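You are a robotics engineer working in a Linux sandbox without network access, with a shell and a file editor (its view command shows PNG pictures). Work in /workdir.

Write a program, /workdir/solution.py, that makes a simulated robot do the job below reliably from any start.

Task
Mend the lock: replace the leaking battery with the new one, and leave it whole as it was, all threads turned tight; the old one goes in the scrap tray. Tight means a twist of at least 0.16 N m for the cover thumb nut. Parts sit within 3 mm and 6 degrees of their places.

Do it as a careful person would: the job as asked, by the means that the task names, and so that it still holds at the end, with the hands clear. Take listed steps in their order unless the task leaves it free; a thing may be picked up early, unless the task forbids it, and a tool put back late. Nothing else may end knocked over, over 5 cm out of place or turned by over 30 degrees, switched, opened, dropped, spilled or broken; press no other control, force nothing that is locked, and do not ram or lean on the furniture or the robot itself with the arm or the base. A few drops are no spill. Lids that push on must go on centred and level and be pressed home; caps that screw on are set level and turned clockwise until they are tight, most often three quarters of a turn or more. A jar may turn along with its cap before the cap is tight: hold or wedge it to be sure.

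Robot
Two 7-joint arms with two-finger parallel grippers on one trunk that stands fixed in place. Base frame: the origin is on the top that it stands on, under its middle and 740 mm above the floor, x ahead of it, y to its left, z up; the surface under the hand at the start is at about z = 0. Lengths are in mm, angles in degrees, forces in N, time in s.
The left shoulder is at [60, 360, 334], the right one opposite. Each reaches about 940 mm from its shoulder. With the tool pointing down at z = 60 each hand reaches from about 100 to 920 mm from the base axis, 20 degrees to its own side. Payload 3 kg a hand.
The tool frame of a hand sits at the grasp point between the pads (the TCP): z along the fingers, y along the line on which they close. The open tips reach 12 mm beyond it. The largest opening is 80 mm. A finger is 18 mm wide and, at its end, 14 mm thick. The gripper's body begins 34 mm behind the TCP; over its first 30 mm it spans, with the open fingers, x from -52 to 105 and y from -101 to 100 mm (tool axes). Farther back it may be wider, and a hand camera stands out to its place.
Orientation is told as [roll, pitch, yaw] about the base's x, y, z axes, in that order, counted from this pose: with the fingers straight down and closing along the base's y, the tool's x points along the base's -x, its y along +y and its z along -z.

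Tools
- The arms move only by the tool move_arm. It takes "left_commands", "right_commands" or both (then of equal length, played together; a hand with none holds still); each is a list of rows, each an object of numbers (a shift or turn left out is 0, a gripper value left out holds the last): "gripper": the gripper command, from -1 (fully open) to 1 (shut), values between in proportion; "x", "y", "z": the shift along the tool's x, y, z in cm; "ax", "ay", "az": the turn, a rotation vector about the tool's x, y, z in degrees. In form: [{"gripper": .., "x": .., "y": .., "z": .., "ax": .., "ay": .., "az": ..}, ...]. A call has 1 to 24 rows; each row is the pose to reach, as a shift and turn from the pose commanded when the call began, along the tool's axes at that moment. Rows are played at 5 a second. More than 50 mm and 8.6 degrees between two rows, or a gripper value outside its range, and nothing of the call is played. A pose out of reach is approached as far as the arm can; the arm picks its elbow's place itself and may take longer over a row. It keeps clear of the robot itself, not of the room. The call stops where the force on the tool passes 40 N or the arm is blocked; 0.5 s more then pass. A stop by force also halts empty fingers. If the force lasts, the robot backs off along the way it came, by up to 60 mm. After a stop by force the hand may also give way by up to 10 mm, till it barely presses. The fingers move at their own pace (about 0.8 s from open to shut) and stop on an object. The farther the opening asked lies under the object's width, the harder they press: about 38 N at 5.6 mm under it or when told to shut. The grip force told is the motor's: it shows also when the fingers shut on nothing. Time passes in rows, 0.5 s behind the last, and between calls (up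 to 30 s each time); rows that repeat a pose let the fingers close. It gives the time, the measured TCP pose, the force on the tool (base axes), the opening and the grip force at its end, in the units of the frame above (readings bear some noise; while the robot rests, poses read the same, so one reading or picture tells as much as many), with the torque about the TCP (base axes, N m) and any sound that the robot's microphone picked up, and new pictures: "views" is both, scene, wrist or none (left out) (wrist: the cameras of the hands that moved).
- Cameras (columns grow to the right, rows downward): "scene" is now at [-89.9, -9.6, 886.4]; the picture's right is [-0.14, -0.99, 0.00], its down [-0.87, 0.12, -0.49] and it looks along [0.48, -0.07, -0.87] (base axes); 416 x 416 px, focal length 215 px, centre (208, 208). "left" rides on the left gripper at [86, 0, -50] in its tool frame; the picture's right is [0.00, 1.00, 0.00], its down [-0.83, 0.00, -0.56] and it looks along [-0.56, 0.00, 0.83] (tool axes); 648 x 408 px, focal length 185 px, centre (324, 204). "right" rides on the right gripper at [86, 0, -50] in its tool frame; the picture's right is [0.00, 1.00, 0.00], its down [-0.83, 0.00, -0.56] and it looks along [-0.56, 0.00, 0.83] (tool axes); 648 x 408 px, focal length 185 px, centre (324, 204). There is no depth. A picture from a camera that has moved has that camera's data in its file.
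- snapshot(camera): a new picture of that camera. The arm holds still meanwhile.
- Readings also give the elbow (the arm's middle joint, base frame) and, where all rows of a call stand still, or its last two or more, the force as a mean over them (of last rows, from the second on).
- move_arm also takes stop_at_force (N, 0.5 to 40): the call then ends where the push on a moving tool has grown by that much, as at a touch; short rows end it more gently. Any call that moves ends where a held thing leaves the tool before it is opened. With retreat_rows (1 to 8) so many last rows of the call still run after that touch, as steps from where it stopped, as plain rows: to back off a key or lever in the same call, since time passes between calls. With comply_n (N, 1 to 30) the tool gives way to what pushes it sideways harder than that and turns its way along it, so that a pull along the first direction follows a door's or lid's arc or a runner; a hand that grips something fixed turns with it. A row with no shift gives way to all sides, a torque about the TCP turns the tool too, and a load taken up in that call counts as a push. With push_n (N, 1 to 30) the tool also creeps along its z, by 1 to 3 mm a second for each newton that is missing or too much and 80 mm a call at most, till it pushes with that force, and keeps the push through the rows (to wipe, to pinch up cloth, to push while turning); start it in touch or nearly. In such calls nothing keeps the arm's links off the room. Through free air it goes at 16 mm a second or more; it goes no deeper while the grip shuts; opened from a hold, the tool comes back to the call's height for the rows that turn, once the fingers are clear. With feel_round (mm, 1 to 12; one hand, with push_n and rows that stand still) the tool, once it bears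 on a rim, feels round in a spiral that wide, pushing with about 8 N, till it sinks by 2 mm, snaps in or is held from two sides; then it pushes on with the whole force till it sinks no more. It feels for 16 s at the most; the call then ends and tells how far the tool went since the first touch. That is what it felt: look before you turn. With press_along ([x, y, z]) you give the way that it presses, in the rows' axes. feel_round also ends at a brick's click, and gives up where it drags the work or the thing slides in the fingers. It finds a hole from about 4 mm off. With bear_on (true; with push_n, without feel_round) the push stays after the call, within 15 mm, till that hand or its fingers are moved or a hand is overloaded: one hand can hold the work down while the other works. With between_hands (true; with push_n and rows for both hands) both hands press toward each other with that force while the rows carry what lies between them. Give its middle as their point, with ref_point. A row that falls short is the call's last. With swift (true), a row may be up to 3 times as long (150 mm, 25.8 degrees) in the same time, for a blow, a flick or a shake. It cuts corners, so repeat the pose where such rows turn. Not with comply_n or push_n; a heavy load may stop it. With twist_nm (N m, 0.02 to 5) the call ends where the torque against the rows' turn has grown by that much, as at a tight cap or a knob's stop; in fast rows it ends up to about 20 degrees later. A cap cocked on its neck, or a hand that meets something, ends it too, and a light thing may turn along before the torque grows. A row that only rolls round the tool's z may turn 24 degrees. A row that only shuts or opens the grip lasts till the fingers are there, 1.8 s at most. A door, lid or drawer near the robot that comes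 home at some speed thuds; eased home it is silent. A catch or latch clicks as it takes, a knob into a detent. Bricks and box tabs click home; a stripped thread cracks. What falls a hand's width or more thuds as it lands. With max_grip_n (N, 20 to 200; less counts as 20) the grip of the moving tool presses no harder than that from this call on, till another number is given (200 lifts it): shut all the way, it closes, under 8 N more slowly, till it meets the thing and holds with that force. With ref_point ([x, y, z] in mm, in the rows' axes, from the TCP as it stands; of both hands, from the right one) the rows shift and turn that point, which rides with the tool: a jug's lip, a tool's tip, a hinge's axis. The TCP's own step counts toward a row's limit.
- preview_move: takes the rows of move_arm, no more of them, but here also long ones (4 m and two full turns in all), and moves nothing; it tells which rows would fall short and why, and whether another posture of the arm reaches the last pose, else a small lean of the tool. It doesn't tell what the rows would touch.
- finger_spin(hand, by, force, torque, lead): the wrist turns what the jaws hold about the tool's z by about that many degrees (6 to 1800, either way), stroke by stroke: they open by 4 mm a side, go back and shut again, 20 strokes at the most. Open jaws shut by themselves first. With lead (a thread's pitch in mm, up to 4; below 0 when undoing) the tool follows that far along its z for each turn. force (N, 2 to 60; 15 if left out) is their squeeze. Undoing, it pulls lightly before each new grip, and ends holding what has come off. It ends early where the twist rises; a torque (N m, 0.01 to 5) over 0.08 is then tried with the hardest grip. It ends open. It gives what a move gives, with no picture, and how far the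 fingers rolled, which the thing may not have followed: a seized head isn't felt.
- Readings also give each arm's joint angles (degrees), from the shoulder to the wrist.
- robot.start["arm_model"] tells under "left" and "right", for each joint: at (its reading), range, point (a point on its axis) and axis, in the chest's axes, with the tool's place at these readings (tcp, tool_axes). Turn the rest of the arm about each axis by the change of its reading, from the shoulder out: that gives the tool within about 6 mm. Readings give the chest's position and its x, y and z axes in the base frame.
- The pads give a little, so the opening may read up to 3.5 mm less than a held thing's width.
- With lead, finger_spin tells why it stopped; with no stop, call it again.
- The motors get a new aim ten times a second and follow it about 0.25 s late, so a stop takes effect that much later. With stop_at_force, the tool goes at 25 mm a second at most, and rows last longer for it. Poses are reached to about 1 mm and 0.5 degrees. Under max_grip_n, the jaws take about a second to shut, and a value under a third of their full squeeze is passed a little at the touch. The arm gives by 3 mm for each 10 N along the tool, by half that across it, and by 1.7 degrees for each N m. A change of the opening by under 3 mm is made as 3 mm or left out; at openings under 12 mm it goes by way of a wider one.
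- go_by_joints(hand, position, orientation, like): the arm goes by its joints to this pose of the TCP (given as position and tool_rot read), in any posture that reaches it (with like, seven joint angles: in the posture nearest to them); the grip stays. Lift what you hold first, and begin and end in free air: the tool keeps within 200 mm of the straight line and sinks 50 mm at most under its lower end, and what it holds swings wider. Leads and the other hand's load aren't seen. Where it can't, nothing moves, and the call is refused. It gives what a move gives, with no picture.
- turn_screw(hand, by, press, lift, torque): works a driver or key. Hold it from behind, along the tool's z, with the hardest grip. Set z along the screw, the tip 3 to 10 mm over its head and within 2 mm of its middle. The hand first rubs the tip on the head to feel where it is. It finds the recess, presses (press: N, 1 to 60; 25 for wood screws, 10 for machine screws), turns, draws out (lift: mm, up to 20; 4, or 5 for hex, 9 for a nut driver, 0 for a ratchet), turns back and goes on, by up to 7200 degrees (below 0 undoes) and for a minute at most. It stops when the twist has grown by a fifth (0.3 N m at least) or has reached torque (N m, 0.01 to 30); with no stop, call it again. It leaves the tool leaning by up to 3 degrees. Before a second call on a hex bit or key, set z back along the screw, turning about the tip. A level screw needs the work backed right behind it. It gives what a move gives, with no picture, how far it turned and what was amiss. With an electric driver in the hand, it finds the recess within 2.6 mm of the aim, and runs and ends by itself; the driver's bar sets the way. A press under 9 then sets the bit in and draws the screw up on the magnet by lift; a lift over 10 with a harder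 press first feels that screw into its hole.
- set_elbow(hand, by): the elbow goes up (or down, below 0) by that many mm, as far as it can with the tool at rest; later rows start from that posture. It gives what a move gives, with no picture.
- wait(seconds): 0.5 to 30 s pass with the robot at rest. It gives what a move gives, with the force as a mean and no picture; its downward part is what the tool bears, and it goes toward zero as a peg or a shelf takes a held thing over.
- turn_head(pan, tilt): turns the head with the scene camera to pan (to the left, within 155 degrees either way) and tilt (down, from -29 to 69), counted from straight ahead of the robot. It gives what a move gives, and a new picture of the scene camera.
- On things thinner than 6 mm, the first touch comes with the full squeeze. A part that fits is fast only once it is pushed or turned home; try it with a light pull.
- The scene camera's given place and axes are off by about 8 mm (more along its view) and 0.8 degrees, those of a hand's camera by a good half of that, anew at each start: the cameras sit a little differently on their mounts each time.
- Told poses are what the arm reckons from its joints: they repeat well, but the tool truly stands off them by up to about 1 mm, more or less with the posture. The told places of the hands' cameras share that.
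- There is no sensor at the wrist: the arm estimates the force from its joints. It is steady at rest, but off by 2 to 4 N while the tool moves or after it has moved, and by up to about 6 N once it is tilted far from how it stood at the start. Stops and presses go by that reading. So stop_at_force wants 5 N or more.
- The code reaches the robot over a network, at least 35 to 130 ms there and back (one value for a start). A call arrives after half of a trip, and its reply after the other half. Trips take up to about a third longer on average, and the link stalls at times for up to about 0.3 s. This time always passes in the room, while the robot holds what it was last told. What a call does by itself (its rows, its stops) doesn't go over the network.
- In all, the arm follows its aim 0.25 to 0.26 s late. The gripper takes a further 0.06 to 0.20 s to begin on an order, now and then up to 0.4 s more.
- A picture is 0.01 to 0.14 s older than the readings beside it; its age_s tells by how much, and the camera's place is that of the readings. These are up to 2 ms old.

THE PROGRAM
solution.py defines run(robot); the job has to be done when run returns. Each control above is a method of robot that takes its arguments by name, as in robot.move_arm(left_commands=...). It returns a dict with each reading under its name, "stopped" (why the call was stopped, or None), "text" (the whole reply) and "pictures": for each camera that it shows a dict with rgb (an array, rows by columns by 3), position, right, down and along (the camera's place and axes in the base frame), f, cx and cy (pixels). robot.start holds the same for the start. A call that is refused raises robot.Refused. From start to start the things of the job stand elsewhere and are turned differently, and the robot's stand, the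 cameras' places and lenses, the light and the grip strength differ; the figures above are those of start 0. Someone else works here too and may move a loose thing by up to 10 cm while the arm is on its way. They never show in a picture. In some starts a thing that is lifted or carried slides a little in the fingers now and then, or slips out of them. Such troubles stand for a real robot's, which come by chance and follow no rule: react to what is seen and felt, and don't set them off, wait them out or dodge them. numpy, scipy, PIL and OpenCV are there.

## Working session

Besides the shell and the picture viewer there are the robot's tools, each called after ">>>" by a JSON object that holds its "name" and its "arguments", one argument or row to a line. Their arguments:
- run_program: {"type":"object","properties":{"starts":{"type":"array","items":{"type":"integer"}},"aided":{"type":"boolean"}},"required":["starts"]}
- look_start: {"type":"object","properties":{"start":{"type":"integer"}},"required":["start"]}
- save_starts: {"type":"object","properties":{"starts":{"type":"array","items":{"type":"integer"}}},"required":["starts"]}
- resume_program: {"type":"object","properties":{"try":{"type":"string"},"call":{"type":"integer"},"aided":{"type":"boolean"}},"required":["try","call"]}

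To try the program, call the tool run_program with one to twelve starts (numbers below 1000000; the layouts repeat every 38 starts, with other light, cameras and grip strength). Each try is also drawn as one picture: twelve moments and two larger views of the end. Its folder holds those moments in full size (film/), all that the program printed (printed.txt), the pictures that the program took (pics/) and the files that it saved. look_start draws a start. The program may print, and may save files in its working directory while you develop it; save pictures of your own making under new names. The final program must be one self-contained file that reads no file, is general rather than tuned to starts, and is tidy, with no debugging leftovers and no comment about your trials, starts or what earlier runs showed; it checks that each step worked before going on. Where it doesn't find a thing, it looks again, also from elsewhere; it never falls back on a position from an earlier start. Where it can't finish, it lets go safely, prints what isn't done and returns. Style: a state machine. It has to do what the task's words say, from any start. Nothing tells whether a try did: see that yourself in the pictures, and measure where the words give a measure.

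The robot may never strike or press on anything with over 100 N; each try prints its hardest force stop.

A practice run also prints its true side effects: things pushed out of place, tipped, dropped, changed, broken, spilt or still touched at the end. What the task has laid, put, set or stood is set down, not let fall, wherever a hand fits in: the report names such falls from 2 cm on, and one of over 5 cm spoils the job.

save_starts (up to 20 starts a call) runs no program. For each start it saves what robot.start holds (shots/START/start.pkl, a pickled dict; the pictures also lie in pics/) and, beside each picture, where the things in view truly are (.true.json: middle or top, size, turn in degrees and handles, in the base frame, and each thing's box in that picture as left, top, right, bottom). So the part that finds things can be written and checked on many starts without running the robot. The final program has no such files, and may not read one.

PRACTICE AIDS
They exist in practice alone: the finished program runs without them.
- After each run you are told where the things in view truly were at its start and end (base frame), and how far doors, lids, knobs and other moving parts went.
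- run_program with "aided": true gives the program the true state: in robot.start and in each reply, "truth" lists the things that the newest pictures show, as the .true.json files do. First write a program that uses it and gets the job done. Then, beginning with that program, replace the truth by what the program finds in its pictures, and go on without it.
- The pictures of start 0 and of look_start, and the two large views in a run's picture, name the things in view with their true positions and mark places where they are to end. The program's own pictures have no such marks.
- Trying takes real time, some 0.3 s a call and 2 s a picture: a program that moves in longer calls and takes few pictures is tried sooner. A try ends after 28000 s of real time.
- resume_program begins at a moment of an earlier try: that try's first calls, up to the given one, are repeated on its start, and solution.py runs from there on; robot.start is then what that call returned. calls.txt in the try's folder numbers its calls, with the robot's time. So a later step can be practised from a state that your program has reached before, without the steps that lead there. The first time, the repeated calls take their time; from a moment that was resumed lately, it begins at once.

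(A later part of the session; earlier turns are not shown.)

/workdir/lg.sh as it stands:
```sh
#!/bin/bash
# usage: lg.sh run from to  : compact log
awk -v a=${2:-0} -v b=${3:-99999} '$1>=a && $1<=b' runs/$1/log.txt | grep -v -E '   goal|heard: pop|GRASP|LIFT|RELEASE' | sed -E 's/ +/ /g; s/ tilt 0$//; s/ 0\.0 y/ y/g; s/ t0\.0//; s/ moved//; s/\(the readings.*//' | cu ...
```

>>> {"name": "resume_program", "arguments": {
  "try": "021_start7",
  "call": 364,
  "aided": true
}}

```text
start 7: the program ran to its end; ended at 825 s after 107 calls; force stops 0; side effects: none; picture: runs/025_start7/film.png
truly, at the start (base frame, mm): door lock middle [172.0, -108.0, 48.0], turned -101.0 degrees; new battery middle [259.0, -384.0, 17.0], turned 164.0 degrees; lock cover middle [172.0, -108.0, 55.0], turned -101.0 degrees; door lever middle [218.0, -143.0, 95.0], turned -101.0 degrees; lock scrap top [329.0, 209.0, 4.0], turned -101.0 degrees; leaflet middle [531.0, -82.0, 133.0], turned -82.0 degrees; parts board middle [253.0, -422.0, 4.0], turned -70.0 degrees; scrap tray middle [329.0, 209.0, 15.0], turned -101.0 degrees
truly, at the end (base frame, mm): door lock middle [171.0, -107.0, 48.0], turned -101.0 degrees; lock cover middle [171.0, -107.0, 55.0], turned -101.0 degrees; cover thumb nut middle [260.0, 91.0, 7.0], turned 157.0 degrees; thumb turn middle [277.0, -243.0, 7.0], turned 95.0 degrees; door lever middle [455.0, 293.0, 21.0], turned -1.0 degrees; leaking battery middle [328.0, 209.0, 13.0], turned 79.0 degrees; lock scrap top [329.0, 209.0, 4.0], turned -101.0 degrees; parts board middle [253.0, -422.0, 4.0], turned -70.0 degrees; leaflet middle [531.0, -82.0, 133.0], turned -82.0 degrees
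LAY (thumb turn): it slipped out of the fingers
LAY (thumb turn): the right arm stopped: out of reach
LAY (thumb turn): the right arm stopped: out of reach
LAY (thumb turn): the right arm stopped: out of reach
LAY (thumb turn): the right arm stopped: out of reach
LAY (thumb turn): the right arm stopped: out of reach
LAY (thumb turn): the right arm stopped: out of reach
LAY (thumb turn): the right arm stopped: out of reach
LAY (thumb turn): the right arm stopped: out of reach
The job is not done. The old battery is in the scrap tray, the new one is in the lock. Not fitted or not fast: lever, thumb turn, far nut, near nut.
GIVE_UP (thumb turn): the right arm stopped: out of reach
t 824.5 calls 107 pics 13
```

```bash
cd /workdir && W=150 ./lg.sh 025_start7 | head -150; cat /tmp/t.out
```

```text
 0.0 #0 REACH thumb turn l
 0.0 #1 grip c157 [588, 460, 18, 0, 54, 100] rest t87
 670.2 #5 refit p1 thumb turn 0.98 (0.8 -0.7 y-1.2) ERR 1.1 -0.4 y-0.9
 677.9 #11 held p2 0.87 d 0.0 0.1 a-0.0 op 31.5 ERR 0.8 -0.4 0.1 y-0.8
 679.4 #12 LAY thumb turn l
 693.5 #17 ! move_arm stopped in row 16 (left hand): the held thing left the tool; the commanded pose is now the measured one
 693.5 #17 TROUBLE it slipped out of the fingers
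 693.5 #17 RECOVER thumb turn l
 697.5 #20 FIND lock l
 709.0 #30 recog p5 3 lock (170.4 -107.1 y-100.8) 0.92 4.8s
 709.0 #30 settle lock table t0 ERR 0.3 -0.6 y0.2
 709.0 #30 FIND thumb turn l
 725.7 #44 recog p8 3 thumb turn (255.8 -244.2 0.1 y177.4 t3.6) 0.91 5.4s
 725.7 #44 settle thumb turn table t0 ERR 1.2 0.2 y-0.6
 748.4 #49 FIND lock r
 762.1 #62 calib p11 3 (170.7 -106.3 y-100.9) ERR -0.7 -0.4 y0.1 tilt 0 mount [ 3.3 3.2 -3.7] 1.8s
 762.1 #62 settle lock table t0 ERR -0.7 -0.4 y0.1
 762.1 #62 REACH thumb turn r
 762.1 #63 grip c230 [266, -245, 18, 0, 54, -3] rest t87
 772.5 #67 refit p12 thumb turn 0.83 (-1.7 -0.9 y0.7) ERR -0.5 -0.7 y0.2
 778.2 #71 held p13 0.72 d -0.0 -0.1 a0.0 op 31.5 ERR 0.4 -0.1 -0.0 y-0.1
 779.6 #72 LAY thumb turn r
 787.6 #75 ! move_arm right hand out of reach, approached as far as the arm can: row 5 (row 5: joint 4 at its end (1 is at the shoulder); short by 3.0
 787.6 #75 TROUBLE the right arm stopped: out of reach
 787.6 #75 RECOVER thumb turn r
 788.7 #76 LAY thumb turn r
 790.9 #78 ! move_arm right hand out of reach, approached as far as the arm can: row 2 (row 2: joint 4 at its end (1 is at the shoulder); short by 5.0
 790.9 #78 TROUBLE the right arm stopped: out of reach
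 790.9 #78 RECOVER thumb turn r
 792.0 #79 LAY thumb turn r
 794.3 #81 ! move_arm right hand out of reach, approached as far as the arm can: row 2 (row 2: joint 4 at its end (1 is at the shoulder); short by 5.0
 794.3 #81 TROUBLE the right arm stopped: out of reach
 794.3 #81 RECOVER thumb turn r
 795.4 #82 LAY thumb turn r
 797.7 #84 ! move_arm right hand out of reach, approached as far as the arm can: row 2 (row 2: joint 4 at its end (1 is at the shoulder); short by 5.0
 797.7 #84 TROUBLE the right arm stopped: out of reach
 797.7 #84 RECOVER thumb turn r
 798.8 #85 LAY thumb turn r
 801.0 #87 ! move_arm right hand out of reach, approached as far as the arm can: row 2 (row 2: joint 4 at its end (1 is at the shoulder); short by 4.0
 801.0 #87 TROUBLE the right arm stopped: out of reach
 801.0 #87 RECOVER thumb turn r
 802.1 #88 LAY thumb turn r
 804.3 #90 ! move_arm right hand out of reach, approached as far as the arm can: row 2 (row 2: joint 4 at its end (1 is at the shoulder); short by 3.0
 804.3 #90 TROUBLE the right arm stopped: out of reach
 804.3 #90 RECOVER thumb turn r
 805.4 #91 LAY thumb turn r
 807.7 #93 ! move_arm right hand out of reach, approached as far as the arm can: row 2 (row 2: joint 4 at its end (1 is at the shoulder); short by 3.0
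 807.7 #93 TROUBLE the right arm stopped: out of reach
 807.7 #93 RECOVER thumb turn r
 808.8 #94 LAY thumb turn r
 810.9 #96 ! move_arm right hand out of reach, approached as far as the arm can: row 2 (row 2: joint 4 at its end (1 is at the shoulder); short by 5.0
 810.9 #96 TROUBLE the right arm stopped: out of reach
 810.9 #96 RECOVER thumb turn r
 810.9 #96 GIVE_UP thumb turn r
 815.4 #98 touch z23.6
 824.5 #107 ! move_arm right hand out of reach, approached as far as the arm can: row 11 (row 11: joint 5, 6 at its end (1 is at the shoulder); short 
 824.5 #107 TROUBLE the right arm stopped: out of reach
0: bat c42
1: bat c33, bat:rr
2: bat c37, bat:rr
3: bat c59 t15
4: bat:rl c61 t30 e231, bat:rr, bat c44 relay
5: bat c52 t15
6: bat:rl c55 t15, bat:rr
7: bat c34, bat:rr c26
8: bat c40, bat:rr
9: bat c127 t15, bat:rr
10: bat c82 e69
11: bat c56 t15, bat:rr
12: bat c101, bat:rr
13: bat c67 t15, nut c26, bat:lr e73 relay, bat:rr, nut c26
14: bat c31, bat:rr
15: bat c85, bat:rr
16: bat c59, bat c24
17: bat c32, bat:rr c31
18: bat:rl c70 t30, bat:rr
19: bat c98 e79, bat:rr c24
20: bat c32, bat:rr
21: bat c33, bat:rr
22: bat c62, bat:rr
23: bat c67 t15 NOSPOT NOSPOT FAIL
24: bat c67, nut c29, cla c52, bat c51, bat c29, cla c28
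25: bat c46
26: bat c74 t15, tur c29
27: bat c39
28: bat c107 t15, bat:rr
29: bat c39, bat:rr
30: bat c112
31: bat:rl c62 t30
32: bat c34, bat:rr
33: bat:rl c61 t15, bat:rr
34: bat c36
35: bat c110 t15
36: bat:rl c62 t30
37: bat c39, bat:rr
```

```bash
cd /workdir; sed -n '12,17p;72,78p;99,107p' runs/025_start7/full.txt | sed -E 's/\[None(, None)*\]//' | cut -c1-330
```

```text
12 679.4 move_arm {} 2 [[588.4, 461.1, 27.9], [0.4, 54.3, 99.5], [-1.9, -1.4, -1.2], 31.5, 29.4, [-24.0, 41.0, -0.8, 112.4, 60.1, 65.3, 28.5], [-0.11, -0.12, 0.24]] 
13 679.4 preview_move {} 8  every row is in reach
14 679.4 preview_move {} 20  every row is in reach
15 685.6 move_arm {} 18 [[502.5, 255.3, 267.0], [-0.3, 29.1, 19.0], [0.8, -0.1, -1.5], 31.5, 28.9, [1.4, 3.8, 6.5, 121.8, 12.8, 80.9, 22.0], [-0.16, 0.11, 0.0]] 
16 689.8 move_arm {} 18 [[402.8, -5.1, 225.2], [0.0, -4.9, -90.6], [1.1, -0.6, -0.8], 31.5, 29.3, [23.1, -0.8, 23.0, 137.8, 5.9, 39.7, -48.9], [-0.02, 0.04, -0.09]] 
17 693.5 move_arm {} 18 [[266.5, -273.8, 66.9], [0.1, -30.7, -173.7], [-1.3, 0.7, -0.7], 0.0, 22.4, [35.7, 54.6, 36.9, 90.0, -1.1, 53.8, -110.6], [-0.12, -0.1, 0.0]] stopped in row 16 (left hand): the held thing left the tool; the commanded pose is now the measured one
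72 779.6 move_arm {} 2 [[266.8, -244.0, 27.9], [0.2, 54.1, -1.9], [-1.4, -0.2, -1.5], 31.5, 28.9, [28.3, 24.4, -8.8, 147.5, 22.8, 63.1, -0.3], [-0.26, -0.12, -0.15]] 
73 779.6 preview_move {} 8  every row is in reach
74 786.0 move_arm {} 14 [[269.6, -247.6, 69.0], [0.2, 13.9, 62.7], [0.5, -1.5, -0.2], 31.5, 29.1, [142.0, 42.0, -82.3, 170.6, 67.2, 44.5, -71.8], [-0.08, 0.02, -0.03]] 
75 787.6 move_arm {} 14 [[272.7, -248.1, 68.0], [0.4, 1.9, 81.9], [0.7, -1.5, 1.2], 31.5, 29.5, [145.2, 47.3, -82.1, 173.7, 89.4, 46.5, -106.3], [0.12, 0.09, 0.09]] right hand out of reach, approached as far as the arm can: row 5 (row 5: joint 4 at its end (1 is at the shoulder); short by 3.0 mm and 7.0 degrees)
76 788.7 wait {'seconds': 0.5} 0 [[272.7, -248.0, 68.0], [0.4, 2.0, 82.0], [1.0, -1.5, 1.3], 31.5, 29.1, [145.2, 47.3, -82.0, 173.7, 89.4, 46.5, -106.3], [0.12, 0.12, 0.09]] 
77 788.7 preview_move {} 8  right hand would fall short: row 1, 2, 3, 4, 5, 6 (row 1: joint 4 at its end (1 is at the shoulder); short by 180.0 mm and 14.0 degrees; another posture of the arm reaches the last pose)
78 790.9 move_arm {} 14 [[273.8, -248.1, 68.0], [0.8, 1.1, 83.9], [1.0, -0.8, 1.6], 31.5, 28.7, [144.4, 46.9, -82.4, 173.7, 89.8, 46.7, -109.5], [0.1, 0.1, -0.01]] right hand out of reach, approached as far as the arm can: row 2 (row 2: joint 4 at its end (1 is at the shoulder); short by 5.0 mm and 5.0 degrees)
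99 816.4 move_arm {} 1 [[278.5, -248.8, 23.5], [0.7, -4.7, 96.4], [-0.3, 0.1, 0.5], 45.5, 0.0, [120.2, 38.0, -64.6, 168.4, 104.5, 38.4, -140.9], [-0.24, -0.01, 0.23]] 
100 820.6 move_arm {} 5 [[280.3, -254.2, 93.3], [0.7, -4.6, 96.4], [1.1, -1.5, 1.0], 45.5, 0.1, [-47.4, 23.2, 82.3, 159.1, 129.5, -24.3, -194.8], [0.24, 0.14, -0.07]] 
101 820.6 preview_move {} 16  right hand would fall short: row 12, 13, 14, 15, 16 (row 12: joint 5, 6 at its end (1 is at the shoulder); short by 17.0 mm and 2.0 degrees; another posture of the arm reaches the last pose)
102 820.6 preview_move {} 21  right hand would fall short: row 15, 16, 17, 18, 19, 20, 21 (row 15: joint 5, 6 at its end (1 is at the shoulder); short by 32.0 mm and 5.0 degrees; another posture of the arm reaches the last pose)
103 820.6 preview_move {} 16  right hand would fall short: row 7, 8, 9, 10, 11, 12, 13, 14, 15, 16 (row 7: joint 5, 6 at its end (1 is at the shoulder); short by 21.0 mm and 4.0 degrees; another posture of the arm reaches the last pose)
104 820.6 preview_move {} 18  right hand would fall short: row 5, 6, 7, 8, 9, 10, 11, 12, 13, 14, 15, 16, 17, 18 (row 5: joint 6, 7 at its end (1 is at the shoulder); short by 30.0 mm and 4.0 degrees; another posture of the arm reaches the last pose)
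105 820.6 preview_move {} 18  right hand would fall short: row 14, 15, 16, 17, 18 (row 14: joint 5, 6 at its end (1 is at the shoulder); short by 26.0 mm and 3.0 degrees; another posture of the arm reaches the last pose)
106 820.6 preview_move {} 20  right hand would fall short: row 4, 5, 6, 7, 8, 9, 10, 11, 12, 13, 14, 15, 16, 17, 18, 19, 20 (row 4: joint 6, 7 at its end (1 is at the shoulder); short by 34.0 mm and 3.0 degrees; another posture of the arm reaches the last pose)
107 824.5 move_arm {} 17 [[385.0, -283.8, 153.4], [-0.3, -2.5, 27.4], [-0.3, -0.5, 0.1], 45.5, 0.0, [-30.5, 11.9, 48.6, 137.9, 163.7, -32.7, -176.5], [0.06, -0.11, -0.05]] right hand out of reach, approached as far as the arm can: row 11 (row 11: joint 5, 6 at its end (1 is at the shoulder); short by 10.0 mm and 2.0 degrees)
```

View /workdir/runs/025_start7/film.png

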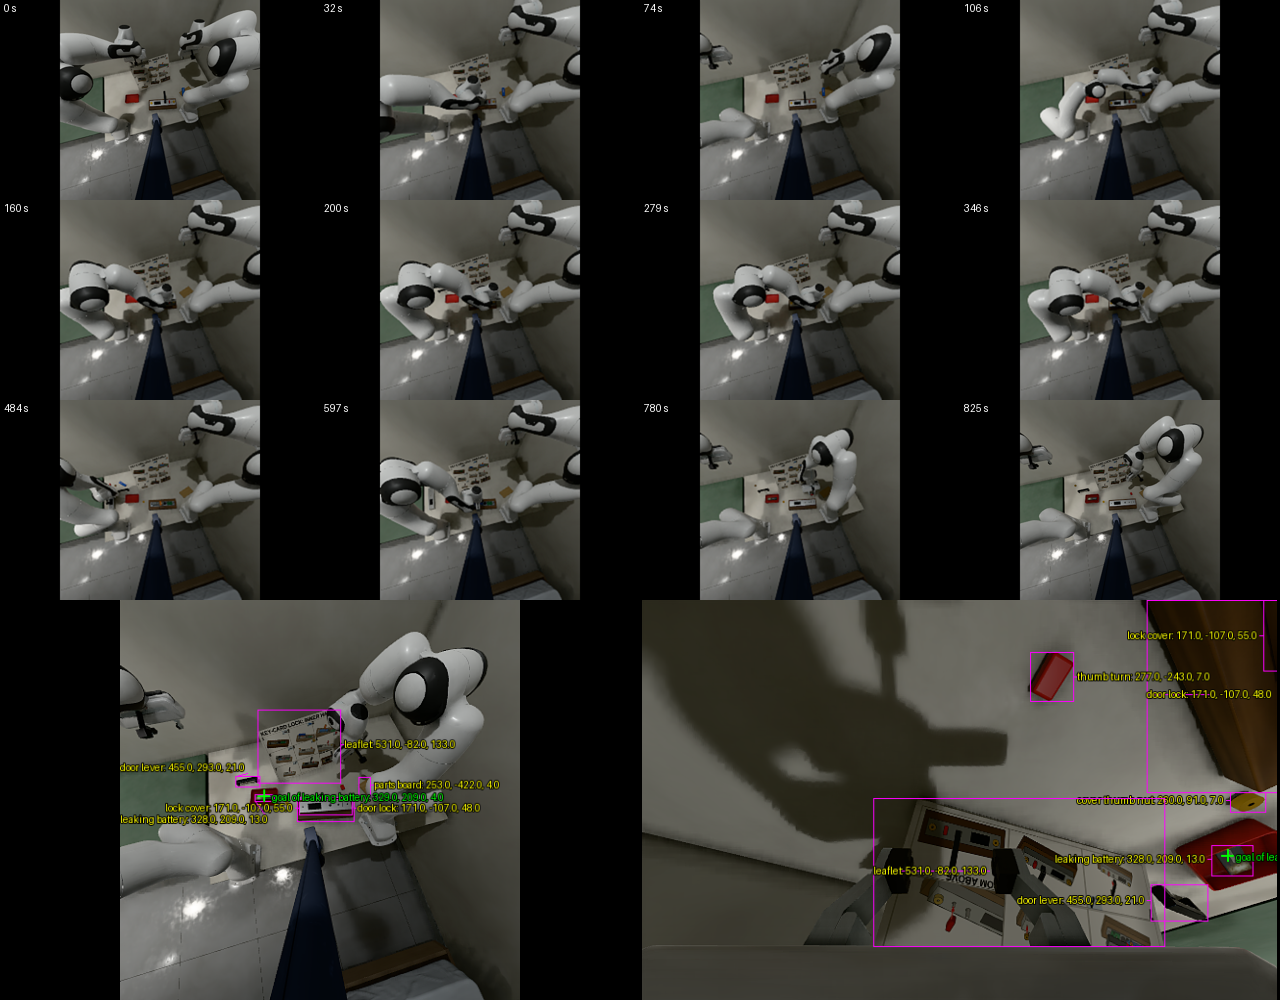

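```bash
cd /workdir && wc -l src/*.py && cat mk.sh && cat src/a_geometry.py src/b_things.py
```

```text
  171 src/a_geometry.py
  127 src/b_things.py
  240 src/c_vision.py
  207 src/d_arm.py
  303 src/e_room.py
  523 src/f_job.py
   28 src/x_e1.py
   18 src/x_e2.py
    1 src/x_layouts.py
   71 src/x_log.py
   11 src/x_res.py
   28 src/x_top.py
 1728 total
#!/bin/bash
cd /workdir; cat src/[a-f]_*.py > final.py
if [ "$1" = final ]; then cp final.py solution.py; else cat final.py src/x_log.py $1 > solution.py; fi
python3 -m pyflakes final.py 2>/dev/null; python3 -c "import solution"; wc -l final.py
"""Replaces the leaking battery of a key-card door lock.

The left arm takes the lock apart (lever, thumb turn, two thumb nuts, cover, clamp, battery) and
builds it up again in the reverse order; the right arm helps where the left cannot reach. Things
are found by fitting their outlines to the pictures. The job is a state machine (class Job) that
moves one part at a time and checks each move. Lengths are in mm, angles in degrees, forces in N.
"""
import itertools
import re
from collections import Counter
from dataclasses import dataclass
from enum import Enum
from functools import lru_cache

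import cv2
import numpy as np
from scipy.optimize import least_squares
from scipy.spatial.transform import Rotation

UP = np.array([0.0, 0.0, 1.0])
DOWN = np.diag([-1.0, 1.0, -1.0])
UPRIGHT = np.eye(4)


class Trouble(Exception):
    """A step went wrong and has to be tried again."""


class Stuck(Exception):
    """A step went wrong too often."""


# ---------------------------------------------------------------- geometry
# A frame is a 4 x 4 matrix. A tool pose is [x, y, z, roll, pitch, yaw], the yaw not wrapped.

def turn(roll=0.0, pitch=0.0, yaw=0.0):
    return Rotation.from_euler("xyz", [roll, pitch, yaw], degrees=True).as_matrix()


def frame(position=(0, 0, 0), rotation=np.eye(3)):
    matrix = np.eye(4)
    matrix[:3, :3], matrix[:3, 3] = rotation, position
    return matrix


def flat(x=0.0, y=0.0, z=0.0, yaw=0.0):
    return frame((x, y, z), turn(yaw=yaw))


def twist(six):
    return frame(six[:3], Rotation.from_rotvec(six[3:], degrees=True).as_matrix())


def apply(matrix, points):
    return np.asarray(points, float) @ matrix[:3, :3].T + matrix[:3, 3]


def inverse(matrix):
    return frame(-matrix[:3, :3].T @ matrix[:3, 3], matrix[:3, :3].T)


def heading(matrix):
    return float(np.degrees(np.arctan2(matrix[1, 0], matrix[0, 0])))


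def tilt(matrix):
    return float(np.degrees(np.arccos(np.clip(matrix[2, 2], -1, 1))))


def levelled(matrix):
    return flat(*matrix[:2, 3], 0, heading(matrix))


def distance(first, second):
    return float(np.linalg.norm(first[:3, 3] - second[:3, 3]))


def angle(first, second):
    return float(np.degrees(Rotation.from_matrix(first[:3, :3].T @ second[:3, :3]).magnitude()))


def wrap(degrees, period=360.0):
    return (degrees + period / 2) % period - period / 2


def ramp(values, zero, one):
    return np.clip((values - zero) / (one - zero), 0.0, 1.0)


def lattice(*axes):
    return np.stack(np.meshgrid(*axes, indexing="ij"), -1).reshape(-1, len(axes)).astype(float)


def tool_frame(pose):
    return frame(pose[:3], turn(*pose[3:]) @ DOWN)


def tool_pose(matrix):
    angles = Rotation.from_matrix(matrix[:3, :3] @ DOWN).as_euler("xyz", degrees=True)
    return np.r_[matrix[:3, 3], angles]


def shifted(pose, z=0.0, yaw=0.0):
    return pose + np.array([0, 0, z, 0, 0, yaw])


def backed(pose, length):
    return np.r_[apply(tool_frame(pose), [0, 0, -length]), pose[3:]]


def box(length, width, foot, top, x=0.0, y=0.0):
    return np.array([[1, 1], [-1, 1], [-1, -1], [1, -1]]) * [length / 2, width / 2] + [x, y], foot, top


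def rounded(length, width, radius, foot, top):
    angles = np.radians(lattice(range(0, 360, 90), (0, 45, 90)).sum(1))
    middles = box(length - 2 * radius, width - 2 * radius, foot, top)[0].repeat(3, 0)
    return middles + radius * np.c_[np.cos(angles), np.sin(angles)], foot, top


def cylinder(radius, foot, top, x=0.0, y=0.0):
    angles = np.radians(np.arange(0, 360, 22.5))
    return np.c_[x + radius * np.cos(angles), y + radius * np.sin(angles)], foot, top


class Shape:
    """A union of upright convex prisms (outline, foot, top), with points along their edges and filling them."""

    def __init__(self, *prisms):
        self.prisms, self.corners, self.planes, samples = prisms, [], [], []
        for outline, foot, top in prisms:
            low, high = (np.c_[outline, np.full(len(outline), z)] for z in (foot, top))
            along = np.roll(low, -1, 0) - low
            out = np.cross(along, UP) / np.linalg.norm(along, axis=1)[:, None]
            self.corners.append(np.r_[low, high])
            self.planes.append((np.r_[out, [UP, -UP]], np.r_[(out * low).sum(1), top, -foot]))
            for i in range(len(outline)):
                edges = [(high[i], along[i], UP, out[i] if top > foot else -UP, out[i] + UP * (top > foot))]
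                if top > foot:
                    edges += [(low[i], along[i], -UP, out[i], out[i] - UP),
                              (low[i], high[i] - low[i], out[i], out[i - 1], out[i] + out[i - 1])]
                for start, way, face, other, outward in edges:
                    length = np.linalg.norm(way)
                    count = int(np.clip(length / 2, 2, 50))
                    samples += [(start + way * (k + 0.5) / count, way / length, face, other, outward)
                                for k in range(count)]
        self.points, self.tangents, self.faces, self.others, self.outward = np.transpose(samples, (1, 0, 2))
        self.low, self.high = self.points.min(0), self.points.max(0)
        self.filling = np.vstack([lattice(*(np.linspace(low, high, int((high - low) / step) + 2) for low, high, step
                                            in zip(corners.min(0), corners.max(0), (18, 18, 1000))))
                                  for corners in self.corners])

    def rested(self, rotation):
        """The frame in which this shape, turned so, lies on the table."""
        return frame((0, 0, -min((self.points @ rotation[2]).min(), 0)), rotation)

    def placed(self, x, z):
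        return Shape(*((outline + [x, 0], foot + z, top + z) for outline, foot, top in self.prisms))

    def hides(self, pose, eye, points):
        """Tells for each point whether this shape stands between it and the eye."""
        back = inverse(pose)
        eye = apply(back, eye)
        rays = apply(back, points) - eye
        hidden = np.zeros(len(points), bool)
        for normals, offsets in self.planes:
            rates = rays @ normals.T + 1e-9
            crossings = (offsets - 0.3 - normals @ eye) / rates
            enter = np.where(rates < 0, crossings, 0.0).max(1)
            hidden |= enter < np.where(rates > 0, crossings, 1.0).min(1).clip(max=1.0)
        return hidden


# ---------------------------------------------------------------- the things of the job
# The lock's x runs from its battery end to its thumb turn end, its y along the lever, its z up from
# the table. A part has the same axes and its origin in its foot.

# Hue, its spread, and the ramps (from 0 to 1) of saturation and of value, the lit table being white.
COLOURS = {
    "wood": (28, 14, (0.2, 0.45), (0.03, 0.08)),
    "yellow": (47, 7, (0.15, 0.45), (0.08, 0.16)),
    "orange": (27, 8, (0.35, 0.65), (0.15, 0.35)),
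    "red": (2, 10, (0.2, 0.45), (0.05, 0.12)),
    "green": (135, 30, (0.25, 0.5), (0.02, 0.05)),
    "blue": (215, 15, (0.25, 0.55), (0.1, 0.25)),
    "grey": (0, 180, (0.55, 0.4), (0.8, 0.62)),
    "black": (0, 180, (-1, 0), (0.3, 0.14)),
}


@dataclass(eq=False)
class Thing:
    name: str
    shape: Shape
    looks: list                 # (shape, colour): the outlines to go by; no colour is any edge
    period: float = 180.0       # the turn after which it is the same again
    place: str = "astray"       # astray (to be found), table, loose (toppled or elsewhere), lock, tray or hand
    pose: np.ndarray = None
    rests: tuple = (UPRIGHT,)   # the frames in which it can lie; a quarter turn of pitch brings it nearer upright
    guises: tuple = (UPRIGHT,)  # those of them that differ in outline

    def rest(self, pose):
        """The way of lying that is nearest to a frame."""
        return min(self.rests, key=lambda rest: tilt(pose @ inverse(rest)))

    def lay(self, pose):
        """Enters it as lying on the table at about a frame."""
        rest = self.rest(pose)
        self.pose, self.place = levelled(pose @ inverse(rest)) @ rest, "table" if rest is UPRIGHT else "loose"


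@dataclass(eq=False)
class Part(Thing):
    seat: np.ndarray = None     # its frame in the lock
    grip: np.ndarray = None     # the tool's frame in the part
    width: float = 0.0          # between the fingers
    opening: float = 0.0        # of the fingers while they pass it
    lead_in: float = 0.0        # how far over its seat it meets its pins, spindle or brackets
    fastening: str = None       # snap or thread
    fast: bool = False          # it was felt to go home

    def side_grip(self, rest, pitch, yaw=0.0):
        """The tool's frame in the part, and the width there, to take its last prism as it lies toppled.

        The fingertips clear the table also after a quarter turn.
        """
        x, y, z = apply(rest, self.shape.corners[-1]).T
        tool = [min(x.mean(), x.max() - 17 * (pitch != 0)), 0, max(z.mean(), z.max() - 16, 16.5), 0, pitch, yaw]
        return inverse(rest) @ tool_frame(tool), np.ptp(y)


def make_part(name, prisms, colour, seat, grip, width, opening, lead_in, sides=(), **more):
    """Sides are the yaws of the faces on which the part may land."""
    shape = Shape(*prisms)
    aside, over = ([shape.rested(turn(pitch=pitch) @ turn(yaw=yaw)) for yaw in sides] for pitch in (-90, 180))
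    guises = [rest for rest, yaw in zip(aside, sides) if yaw < more.get("period", 180)] + over[:len(prisms) > 1]
    more = {"looks": [(shape, colour)], "place": "lock", **more,
            "rests": (UPRIGHT, *aside, *over), "guises": (UPRIGHT, *guises)}
    return Part(name, shape, seat=flat(seat[0], 0, seat[1]), grip=tool_frame([0, 0, grip[0], 0, 0, grip[1]]),
                width=width, opening=opening, lead_in=lead_in, **more)


BLOCK = Shape(box(299.5, 109.5, 0, 36))
BLOCK_TOP = Shape(box(299.5, 109.5, 36, 36))
WORKS = Shape(box(262, 49, 36, 41), box(110, 36, 41, 48, -48), box(56, 36, 41, 50, 70),
              box(24, 24, 41, 60, 26), box(8, 8, 60, 96, 26), box(6, 6, 50, 86, 70),
              *(box(9, 9, 41, 86, x) for x in (-116, 116)), *(box(5, 5, 41, 68, -22.5, y) for y in (-20, 20)))
CIRCUIT = Shape(box(57, 41, 42, 43.6, 76))
COVER = [box(270, 58.3, 0, 36)]
WINDOW = Shape(box(70, 36, 36, 36, -55))
LEVER = [box(18.4, 124, 32, 42, 0, 52.2), box(18, 8, 4, 32, 0, 109), box(22.7, 22.7, 0, 32)]
BATTERY = [box(104.5, 29.8, 0.8, 16.3)]
LABEL = lattice(np.arange(-42, -13, 1), np.arange(-5, 6, 1), [17])
BATTERY_TOP = Shape(box(104.5, 29.8, 16.3, 16.3))
NUT = [cylinder(12.1, 3.5, 14.3)]
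THREAD_TURNS, THREAD_LENGTH = 6, 6.0
TRAY = Shape(box(150, 100, 0, 4), *(box(150, 3, 4, 30, 0, y) for y in (-48.5, 48.5)),
             *(box(3, 100, 4, 30, x) for x in (-73.5, 73.5)))
TRAY_OUTSIDE = Shape(rounded(150.4, 100.3, 10, 6, 28.7))
TRAY_FLOOR = 4.0
BOARD = Shape(cylinder(125, 0, 8))
PAGE = Shape(box(420, 315, 0, 0))
PAGE_REST = frame((0, -8, 132), turn(roll=56))
LEAFLET = Shape(*(box(500, 220 - 20 * k, 0, 30 * k + 30, 0, 10 * k - 10) for k in range(9)))
PILLARS = Shape(cylinder(45, 0, 500), *(cylinder(75, 0, 400, 60, y) for y in (-360, 360)))
HAND = [box(44, 204, -50, -34), box(64, 208, -110, -50, -3), box(26, 40, -92, -47, -41),
        box(77, 36, -68, -49, 58.5), box(94, 36, -100, -68, 67), box(90, 90, -260, -110)]
SIGHT = np.linspace([0, 0, 6], [86, 0, -120], 10)
TUMBLE = (-32, 53)              # the tool's pitch when it takes a toppled part, and when it sets it down


def make_parts():
    """The lock's parts in the order in which they come off, and the new battery."""
    return [
        make_part("lever", LEVER, "black", (26, 74), (26, -90), 22.7, 38, 22, (0, 180), period=360, fastening="snap"),
        make_part("thumb turn", [box(12.6, 29.8, 1.4, 21.5)], "red", (70, 74), (15, -90), 12.5, 30, 12,
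                  range(0, 360, 90), fastening="snap"),
        *(make_part(name, NUT, "yellow", (x, 73), (14, 0), 23.3, 36, 13, range(0, 360, 45), period=45,
                    fastening="thread") for name, x in (("far nut", 116), ("near nut", -116))),
        make_part("cover", COVER, None, (0, 37), (31, 0), 57.9, 74, 32, period=360,
                  looks=[(WINDOW, "black"), (Shape(*COVER), None)]),
        make_part("clamp", [box(17.8, 49.3, 0.5, 10.2)], "orange", (-22.5, 58), (13.8, 0), 49.3, 64, 11, (0, 180)),
        make_part("old battery", BATTERY, None, (-48, 41), (16, 0), 29.5, 44, 8, period=360,
                  looks=[(Shape(*BATTERY), "grey"), (BATTERY_TOP, None)]),
        make_part("new battery", BATTERY, "blue", (-48, 41), (16, 0), 29.5, 44, 8, period=360, place="astray"),
    ]


def fingers(opening):
    """The open fingers in the tool's frame."""
    return [box(length, width, foot, top, 0, side * (opening + width) / 2) for side in (-1, 1)
            for length, width, foot, top in ((19, 14, -8, 12), (20, 26, -20, -8), (24, 44, -34, -20))]


@lru_cache
def hand_points(opening):
    """Points that fill the hand, and the camera's line of sight while it hovers."""
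    return np.r_[Shape(*HAND, *fingers(opening)).filling, SIGHT]
```

```bash
cd /workdir && cat src/c_vision.py
```

```text
# ---------------------------------------------------------------- seeing

class View:
    """One picture, balanced so that the lit table is white. Blinds are (shape, frame) that hide things."""

    def __init__(self, picture, mount=np.eye(4), hand=()):
        axes = np.array([picture[name] for name in ("right", "down", "along")], float).T
        self.camera = frame(picture["position"], Rotation.from_matrix(axes).as_matrix()) @ mount
        self.focal, self.centre = picture["f"], np.array([picture["cx"], picture["cy"]]) - 0.5
        self.hand, self.blinds = list(hand), []
        rgb = cv2.GaussianBlur(np.asarray(picture["rgb"], np.float32), (0, 0), 0.6) + 0.5
        self.size = np.array(rgb.shape[1::-1])
        pixels = rgb[:rgb.shape[0] * 2 // 3:3, ::3].reshape(-1, 3)
        paleness = pixels.min(1) / pixels.max(1)
        pale = pixels[paleness >= min(0.7, np.percentile(paleness, 80))]
        light = pale.sum(1)
        low, high = np.percentile(light, [60, 90])
        self.rgb = rgb / np.median(pale[(light >= low) & (light <= high)], 0).astype(np.float32)
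        self.hue, self.saturation, self.value = cv2.split(cv2.cvtColor(self.rgb + 0.02, cv2.COLOR_RGB2HSV))
        self.brightness, self.masks = np.log(cv2.GaussianBlur(self.value, (0, 0), 1)), {}

    def mask(self, colour):
        """How well each pixel fits a named colour, from 0 to 1; "print" is fine detail of any colour."""
        if colour == "print" and colour not in self.masks:
            smooth = cv2.GaussianBlur(self.value, (0, 0), 2)
            self.masks[colour] = ramp(cv2.GaussianBlur(np.abs(self.value / smooth - 1), (0, 0), 2.5), 0.02, 0.08)
        if colour not in self.masks:
            hue, spread, saturation, value = COLOURS[colour]
            shade = ramp(self.saturation, *saturation) * ramp(self.value, *value)
            self.masks[colour] = shade * ramp(np.abs(wrap(self.hue - hue)), spread + 5, spread)
        return self.masks[colour]

    def spread(self, colour, point, width):
        """A colour's mask, grown by what that width at that point measures in the picture."""
        size = int(np.clip(width * self.focal / np.linalg.norm(point - self.camera[:3, 3]), 5, 90))
        return cv2.dilate(self.mask(colour), np.ones((size, size)))

    def project(self, points, camera=None):
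        back = inverse(self.camera if camera is None else camera)
        local = apply(back, np.reshape(points, (-1, 3))).reshape(np.shape(points))
        return local[..., :2] / np.maximum(local[..., 2:], 1.0) * self.focal + self.centre

    def sample(self, image, points):
        pixels = np.clip(np.rint(self.project(points)), 0, self.size - 1).astype(int)
        return image[pixels[..., 1], pixels[..., 0]]

    def shows(self, points):
        pixels = self.project(points)
        seen = ((pixels > 3) & (pixels < self.size - 4)).all(1) & (apply(inverse(self.camera), points)[:, 2] > 15)
        for shape, pose in self.hand + self.blinds:
            seen[seen] = ~shape.hides(pose, self.camera[:3, 3], points[seen])
        return seen

    def outline(self, shape, pose):
        """The visible outline: which points of the shape are on it, their pixels and the outward normals there."""
        eye = self.camera[:3, 3]
        sight = apply(inverse(pose), eye) - shape.points
        rim = ((sight * shape.faces).sum(1) > 0) != ((sight * shape.others).sum(1) > 0)
        beyond = apply(pose, shape.points[rim] + 0.6 * shape.outward[rim])
        rim[rim] = self.shows(apply(pose, shape.points[rim])) & ~shape.hides(pose, eye, beyond)
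        local = shape.points[rim]
        pixels = self.project(apply(pose, local))
        along = self.project(apply(pose, local + 0.1 * shape.tangents[rim])) - pixels
        inward = self.project(apply(pose, local - 0.1 * shape.outward[rim])) - pixels
        normals = along[:, ::-1] * [1, -1] / (np.linalg.norm(along, axis=1)[:, None] + 1e-9)
        return rim, pixels, normals * -np.sign((normals * inward).sum(1))[:, None]

    def offsets(self, pixels, normals, colour, reach):
        """How far along each normal the colour ends or, with no colour, any edge lies; NaN if nowhere."""
        if not len(pixels):
            return np.zeros(0)
        steps = np.arange(-reach - 2, reach + 2.01, 0.5)
        image = self.mask(colour) if colour else self.rgb
        profile = 0
        for side in (-1, 0, 1):
            centres = pixels + side * normals[:, ::-1] * [1, -1]
            spots = (centres[:, None] + normals[:, None] * steps[:, None]).astype(np.float32)
            profile = profile + cv2.remap(image, spots, None, cv2.INTER_LINEAR, borderMode=cv2.BORDER_REPLICATE) / 3
        change = profile[:, 2:-4] - profile[:, 4:-2]
        if colour:
            strength = (profile[:, :-6] - profile[:, 6:] + change) / 2
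        else:
            grey = change.mean(2, keepdims=True)
            strength = 4.5 * np.linalg.norm(2 * (change - grey) + grey, axis=2)
        steps = steps[3:-3]
        best = np.argmax((strength * np.exp(-0.5 * (steps / reach) ** 2))[:, 1:-1], 1) + 1
        before, peak, after = (strength[np.arange(len(best)), best + k] for k in (-1, 0, 1))
        between = 0.25 * (before - after) / np.minimum(before - 2 * peak + after, -1e-6)
        return np.where(peak > 0.2, steps[best] + np.clip(between, -0.5, 0.5), np.nan)


def fit(views, rounds, pose, doubt, axes=None, mount_doubt=(0,) * 6):
    """Fits a frame, and with mount_doubt the camera's mount, to outlines; returns it and the mount's change.

    A round is (reach in pixels, looks). The doubts tell how far it may be off along and about
    three axes; 0 holds that one.
    """
    axes = frame(pose[:3, 3]) if axes is None else axes
    spread = np.r_[doubt, mount_doubt].astype(float)
    cameras, free = [view.camera for view in views], spread > 0

    def unpack(values):
        change = np.zeros(12)
        change[free] = values * spread[free]
        return axes @ twist(change[:6]) @ inverse(axes) @ pose, twist(change[6:])

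    def misfit(values, found, scale):
        placed, mount = unpack(values)
        gaps = np.concatenate([((view.project(apply(placed, local), camera @ mount) - pixels) * normals).sum(1) - off
                               for view, camera, local, pixels, normals, off in found])
        return np.r_[np.sign(gaps) * scale * np.sqrt(np.log1p((gaps / scale) ** 2)), values]

    values = np.zeros(free.sum())
    for reach, looks in rounds:
        found = []
        for (view, camera), (shape, colour) in itertools.product(zip(views, cameras), looks):
            rim, pixels, normals = view.outline(shape, unpack(values)[0])
            off = view.offsets(pixels, normals, colour, reach)
            found.append((view, camera, *(each[np.isfinite(off)] for each in (shape.points[rim], pixels, normals, off))))
        values = least_squares(misfit, values, args=(found, reach / 4), method="lm", xtol=1e-3, max_nfev=200).x
        for view, camera in zip(views, cameras):
            view.camera = camera @ unpack(values)[1]
    return unpack(values)


def agreement(views, looks, pose):
    """The share of the visible outlines that lies on edges of the pictures; sides and ends count alike."""
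    hits, ends = [], []
    for view, (shape, _) in itertools.product(views, looks):
        rim, pixels, normals = view.outline(shape, pose)
        hits += list(np.abs(view.offsets(pixels, normals, None, 3)) < 1.1)
        ends += list(np.abs(shape.tangents[rim, 0]) < 0.7)
    hits, ends, share = np.array(hits, bool), np.array(ends, bool), sum(hits) / max(len(hits), 12)
    return np.sqrt(np.prod([(hits[group].sum() + 4 * share) / (group.sum() + 4) for group in (ends, ~ends)]))


def rounds_for(looks, reaches):
    """Rounds that close in, by colour where there is one, and end on the edges."""
    coloured, plain = [look for look in looks if look[1]], [(shape, None) for shape, _ in looks]
    return [(reach, coloured or plain) for reach in reaches] + [(2, plain), (1.5, plain)]


def refine(views, looks, pose, doubt, reaches=(8, 4, 2), axes=None):
    """Fits a frame by colour and by edges alone; returns the better of the two."""
    plain = [(shape, None) for shape, _ in looks]
    poses = [fit(views, rounds, pose, doubt, axes)[0]
             for rounds in (rounds_for(looks, reaches), [(reach, plain) for reach in (4, 2, 1.5)])]
    return max(poses, key=lambda pose: agreement(views, looks, pose))


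def average(values, weights):
    return (values * weights).sum(-1) / np.maximum(weights.sum(-1), 1e-9)


class Patch:
    """The top of a shape's first prism, known by its colour. Its points: the top, rings around top and foot."""

    def __init__(self, shape, colour, rest):
        square = lattice(np.linspace(-1, 1, 5), np.linspace(-1, 1, 5), [1])
        corners, self.colour = apply(rest, shape.corners[0]), colour
        middle, half = (corners.max(0) + corners.min(0)) / 2, np.ptp(corners, axis=0) / 2
        ring = square[np.abs(square[:, :2]).max(1) == 1] * (half * [1.08, 1.08, 1] + [5, 5, 0])
        self.points = apply(inverse(rest), middle + np.r_[square * half * [0.8, 0.8, 1], ring, ring * [1, 1, -1]])
        self.top = self.points[:25]

    def score(self, view, points, seen):
        """How much more the top shows the colour than what is around it."""
        top, high, low = np.split(view.sample(view.mask(self.colour), points), [25, 41], -1)
        return average(top, seen[:25]) - average(np.minimum(high, low), seen[25:41])


class Crust:
    """The grey top of the leaking battery, known by its white label and the pale crust at the other end."""
    colour = "grey"
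    points = top = lattice(np.linspace(-45, 45, 12), (-10, -6, 0, 6, 10), [16.3])

    def score(self, view, points, seen):
        """How far the brightness follows that pattern, beyond what chance gives."""
        (x, y, _), values, total = self.top.T, view.sample(view.brightness, points), 0
        pattern = np.exp(-np.minimum(((x + 20) / 26) ** 8 + (y / 3.5) ** 2, ((x - 28) / 14) ** 2 + (y / 8) ** 2))
        for end in (seen & (x < 6), seen & (x > 6)):
            first, second = (each - average(each, end)[..., None] for each in (values, pattern))
            total += average(first * second, end) / np.sqrt(average(first ** 2, end) * average(second ** 2, end) + 1e-4)
        return (total / 2 - 0.2) * ramp(average(view.sample(view.mask(self.colour), points), seen), 0, 0.3)


def likeness(views, marks, poses):
    """For frames close to the first one: how well the marks that are visible show."""
    scores = []
    for mark, view in itertools.product(marks, views):
        points = mark.points @ poses[:, :3, :3].transpose(0, 2, 1) + poses[:, None, :3, 3]
        seen = view.shows(points[0])
        scores.append((mark.score(view, points, seen), seen[:len(mark.top)].mean()))
    return average(*map(np.transpose, zip(*scores)))


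def climb(views, marks, pose, doubt):
    """Moves a frame by random steps that get smaller to where the marks show best; returns (score, frame)."""
    chance = np.random.default_rng(0)
    for size in (1, 1, 0.6, 0.6, 0.3, 0.3):
        steps = chance.normal(size=(150, 6)) * np.multiply(doubt, size) * (np.arange(150) > 0)[:, None]
        poses = np.repeat(pose[None], len(steps), 0)
        poses[:, :3, :3] = Rotation.from_rotvec(steps[:, 3:], degrees=True).as_matrix() @ pose[:3, :3]
        poses[:, :3, 3] += steps[:, :3]
        scores = likeness(views, marks, poses)
        pose = poses[np.argmax(scores)]
    return scores.max(), pose


def search(views, marks, rests, area, yaws, count=3):
    """Tries a thing at all places of the area (x and y range) and at all yaws; returns the best (score, frame)."""
    best = []
    for rest in rests:
        top = apply(rest, marks[0].top)
        anchor, sides = top.mean(0), np.ptp(top[:, :2], axis=0)
        spots = lattice(*(np.arange(*span, np.clip(sides.min() / 5, 5, 14)) for span in area), [anchor[2]])
        seen = np.array([view.shows(spots) for view in views])
        near = np.array([view.sample(view.spread(marks[0].colour, spots.mean(0), sides.min()), spots) for view in views])
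        turns = np.arange(*yaws, np.clip(900 / sides.max(), 6, 20))
        pairs = lattice(np.flatnonzero((seen & (near > 0.5)).any(0)), range(len(turns))).astype(int)
        rotations, scores = np.array([turn(yaw=yaw).T for yaw in turns]), np.zeros(len(pairs))
        for mark in marks:
            offsets, whole = (apply(rest, mark.points) - anchor) @ rotations, np.ones(len(mark.points), bool)
            for batch in np.array_split(np.arange(len(pairs)), len(pairs) // 4000 + 1):
                rows, columns = pairs[batch].T
                for view, share in zip(views, seen / (seen.sum(0) + 0.3 * (len(views) - seen.sum(0)))):
                    scores[batch] += share[rows] * mark.score(view, spots[rows, None] + offsets[columns], whole)
            kept = np.argsort(-scores)[:6000]
            pairs, scores = pairs[kept], scores[kept]
        for _ in range(count):
            if not len(scores) or scores[0] < 0.1 * len(marks):
                break
            places, angles = spots[pairs[:, 0]], turns[pairs[:, 1]]
            best.append((scores[0] / len(marks), flat(*places[0], angles[0]) @ frame(-anchor) @ rest))
            kept = np.linalg.norm(places - places[0], axis=1) > sides.max() / 2
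            kept |= np.abs(wrap(angles - angles[0], yaws[1] - yaws[0])) > 50
            pairs, scores = pairs[kept], scores[kept]
    return sorted(best, key=lambda pair: -pair[0])
```

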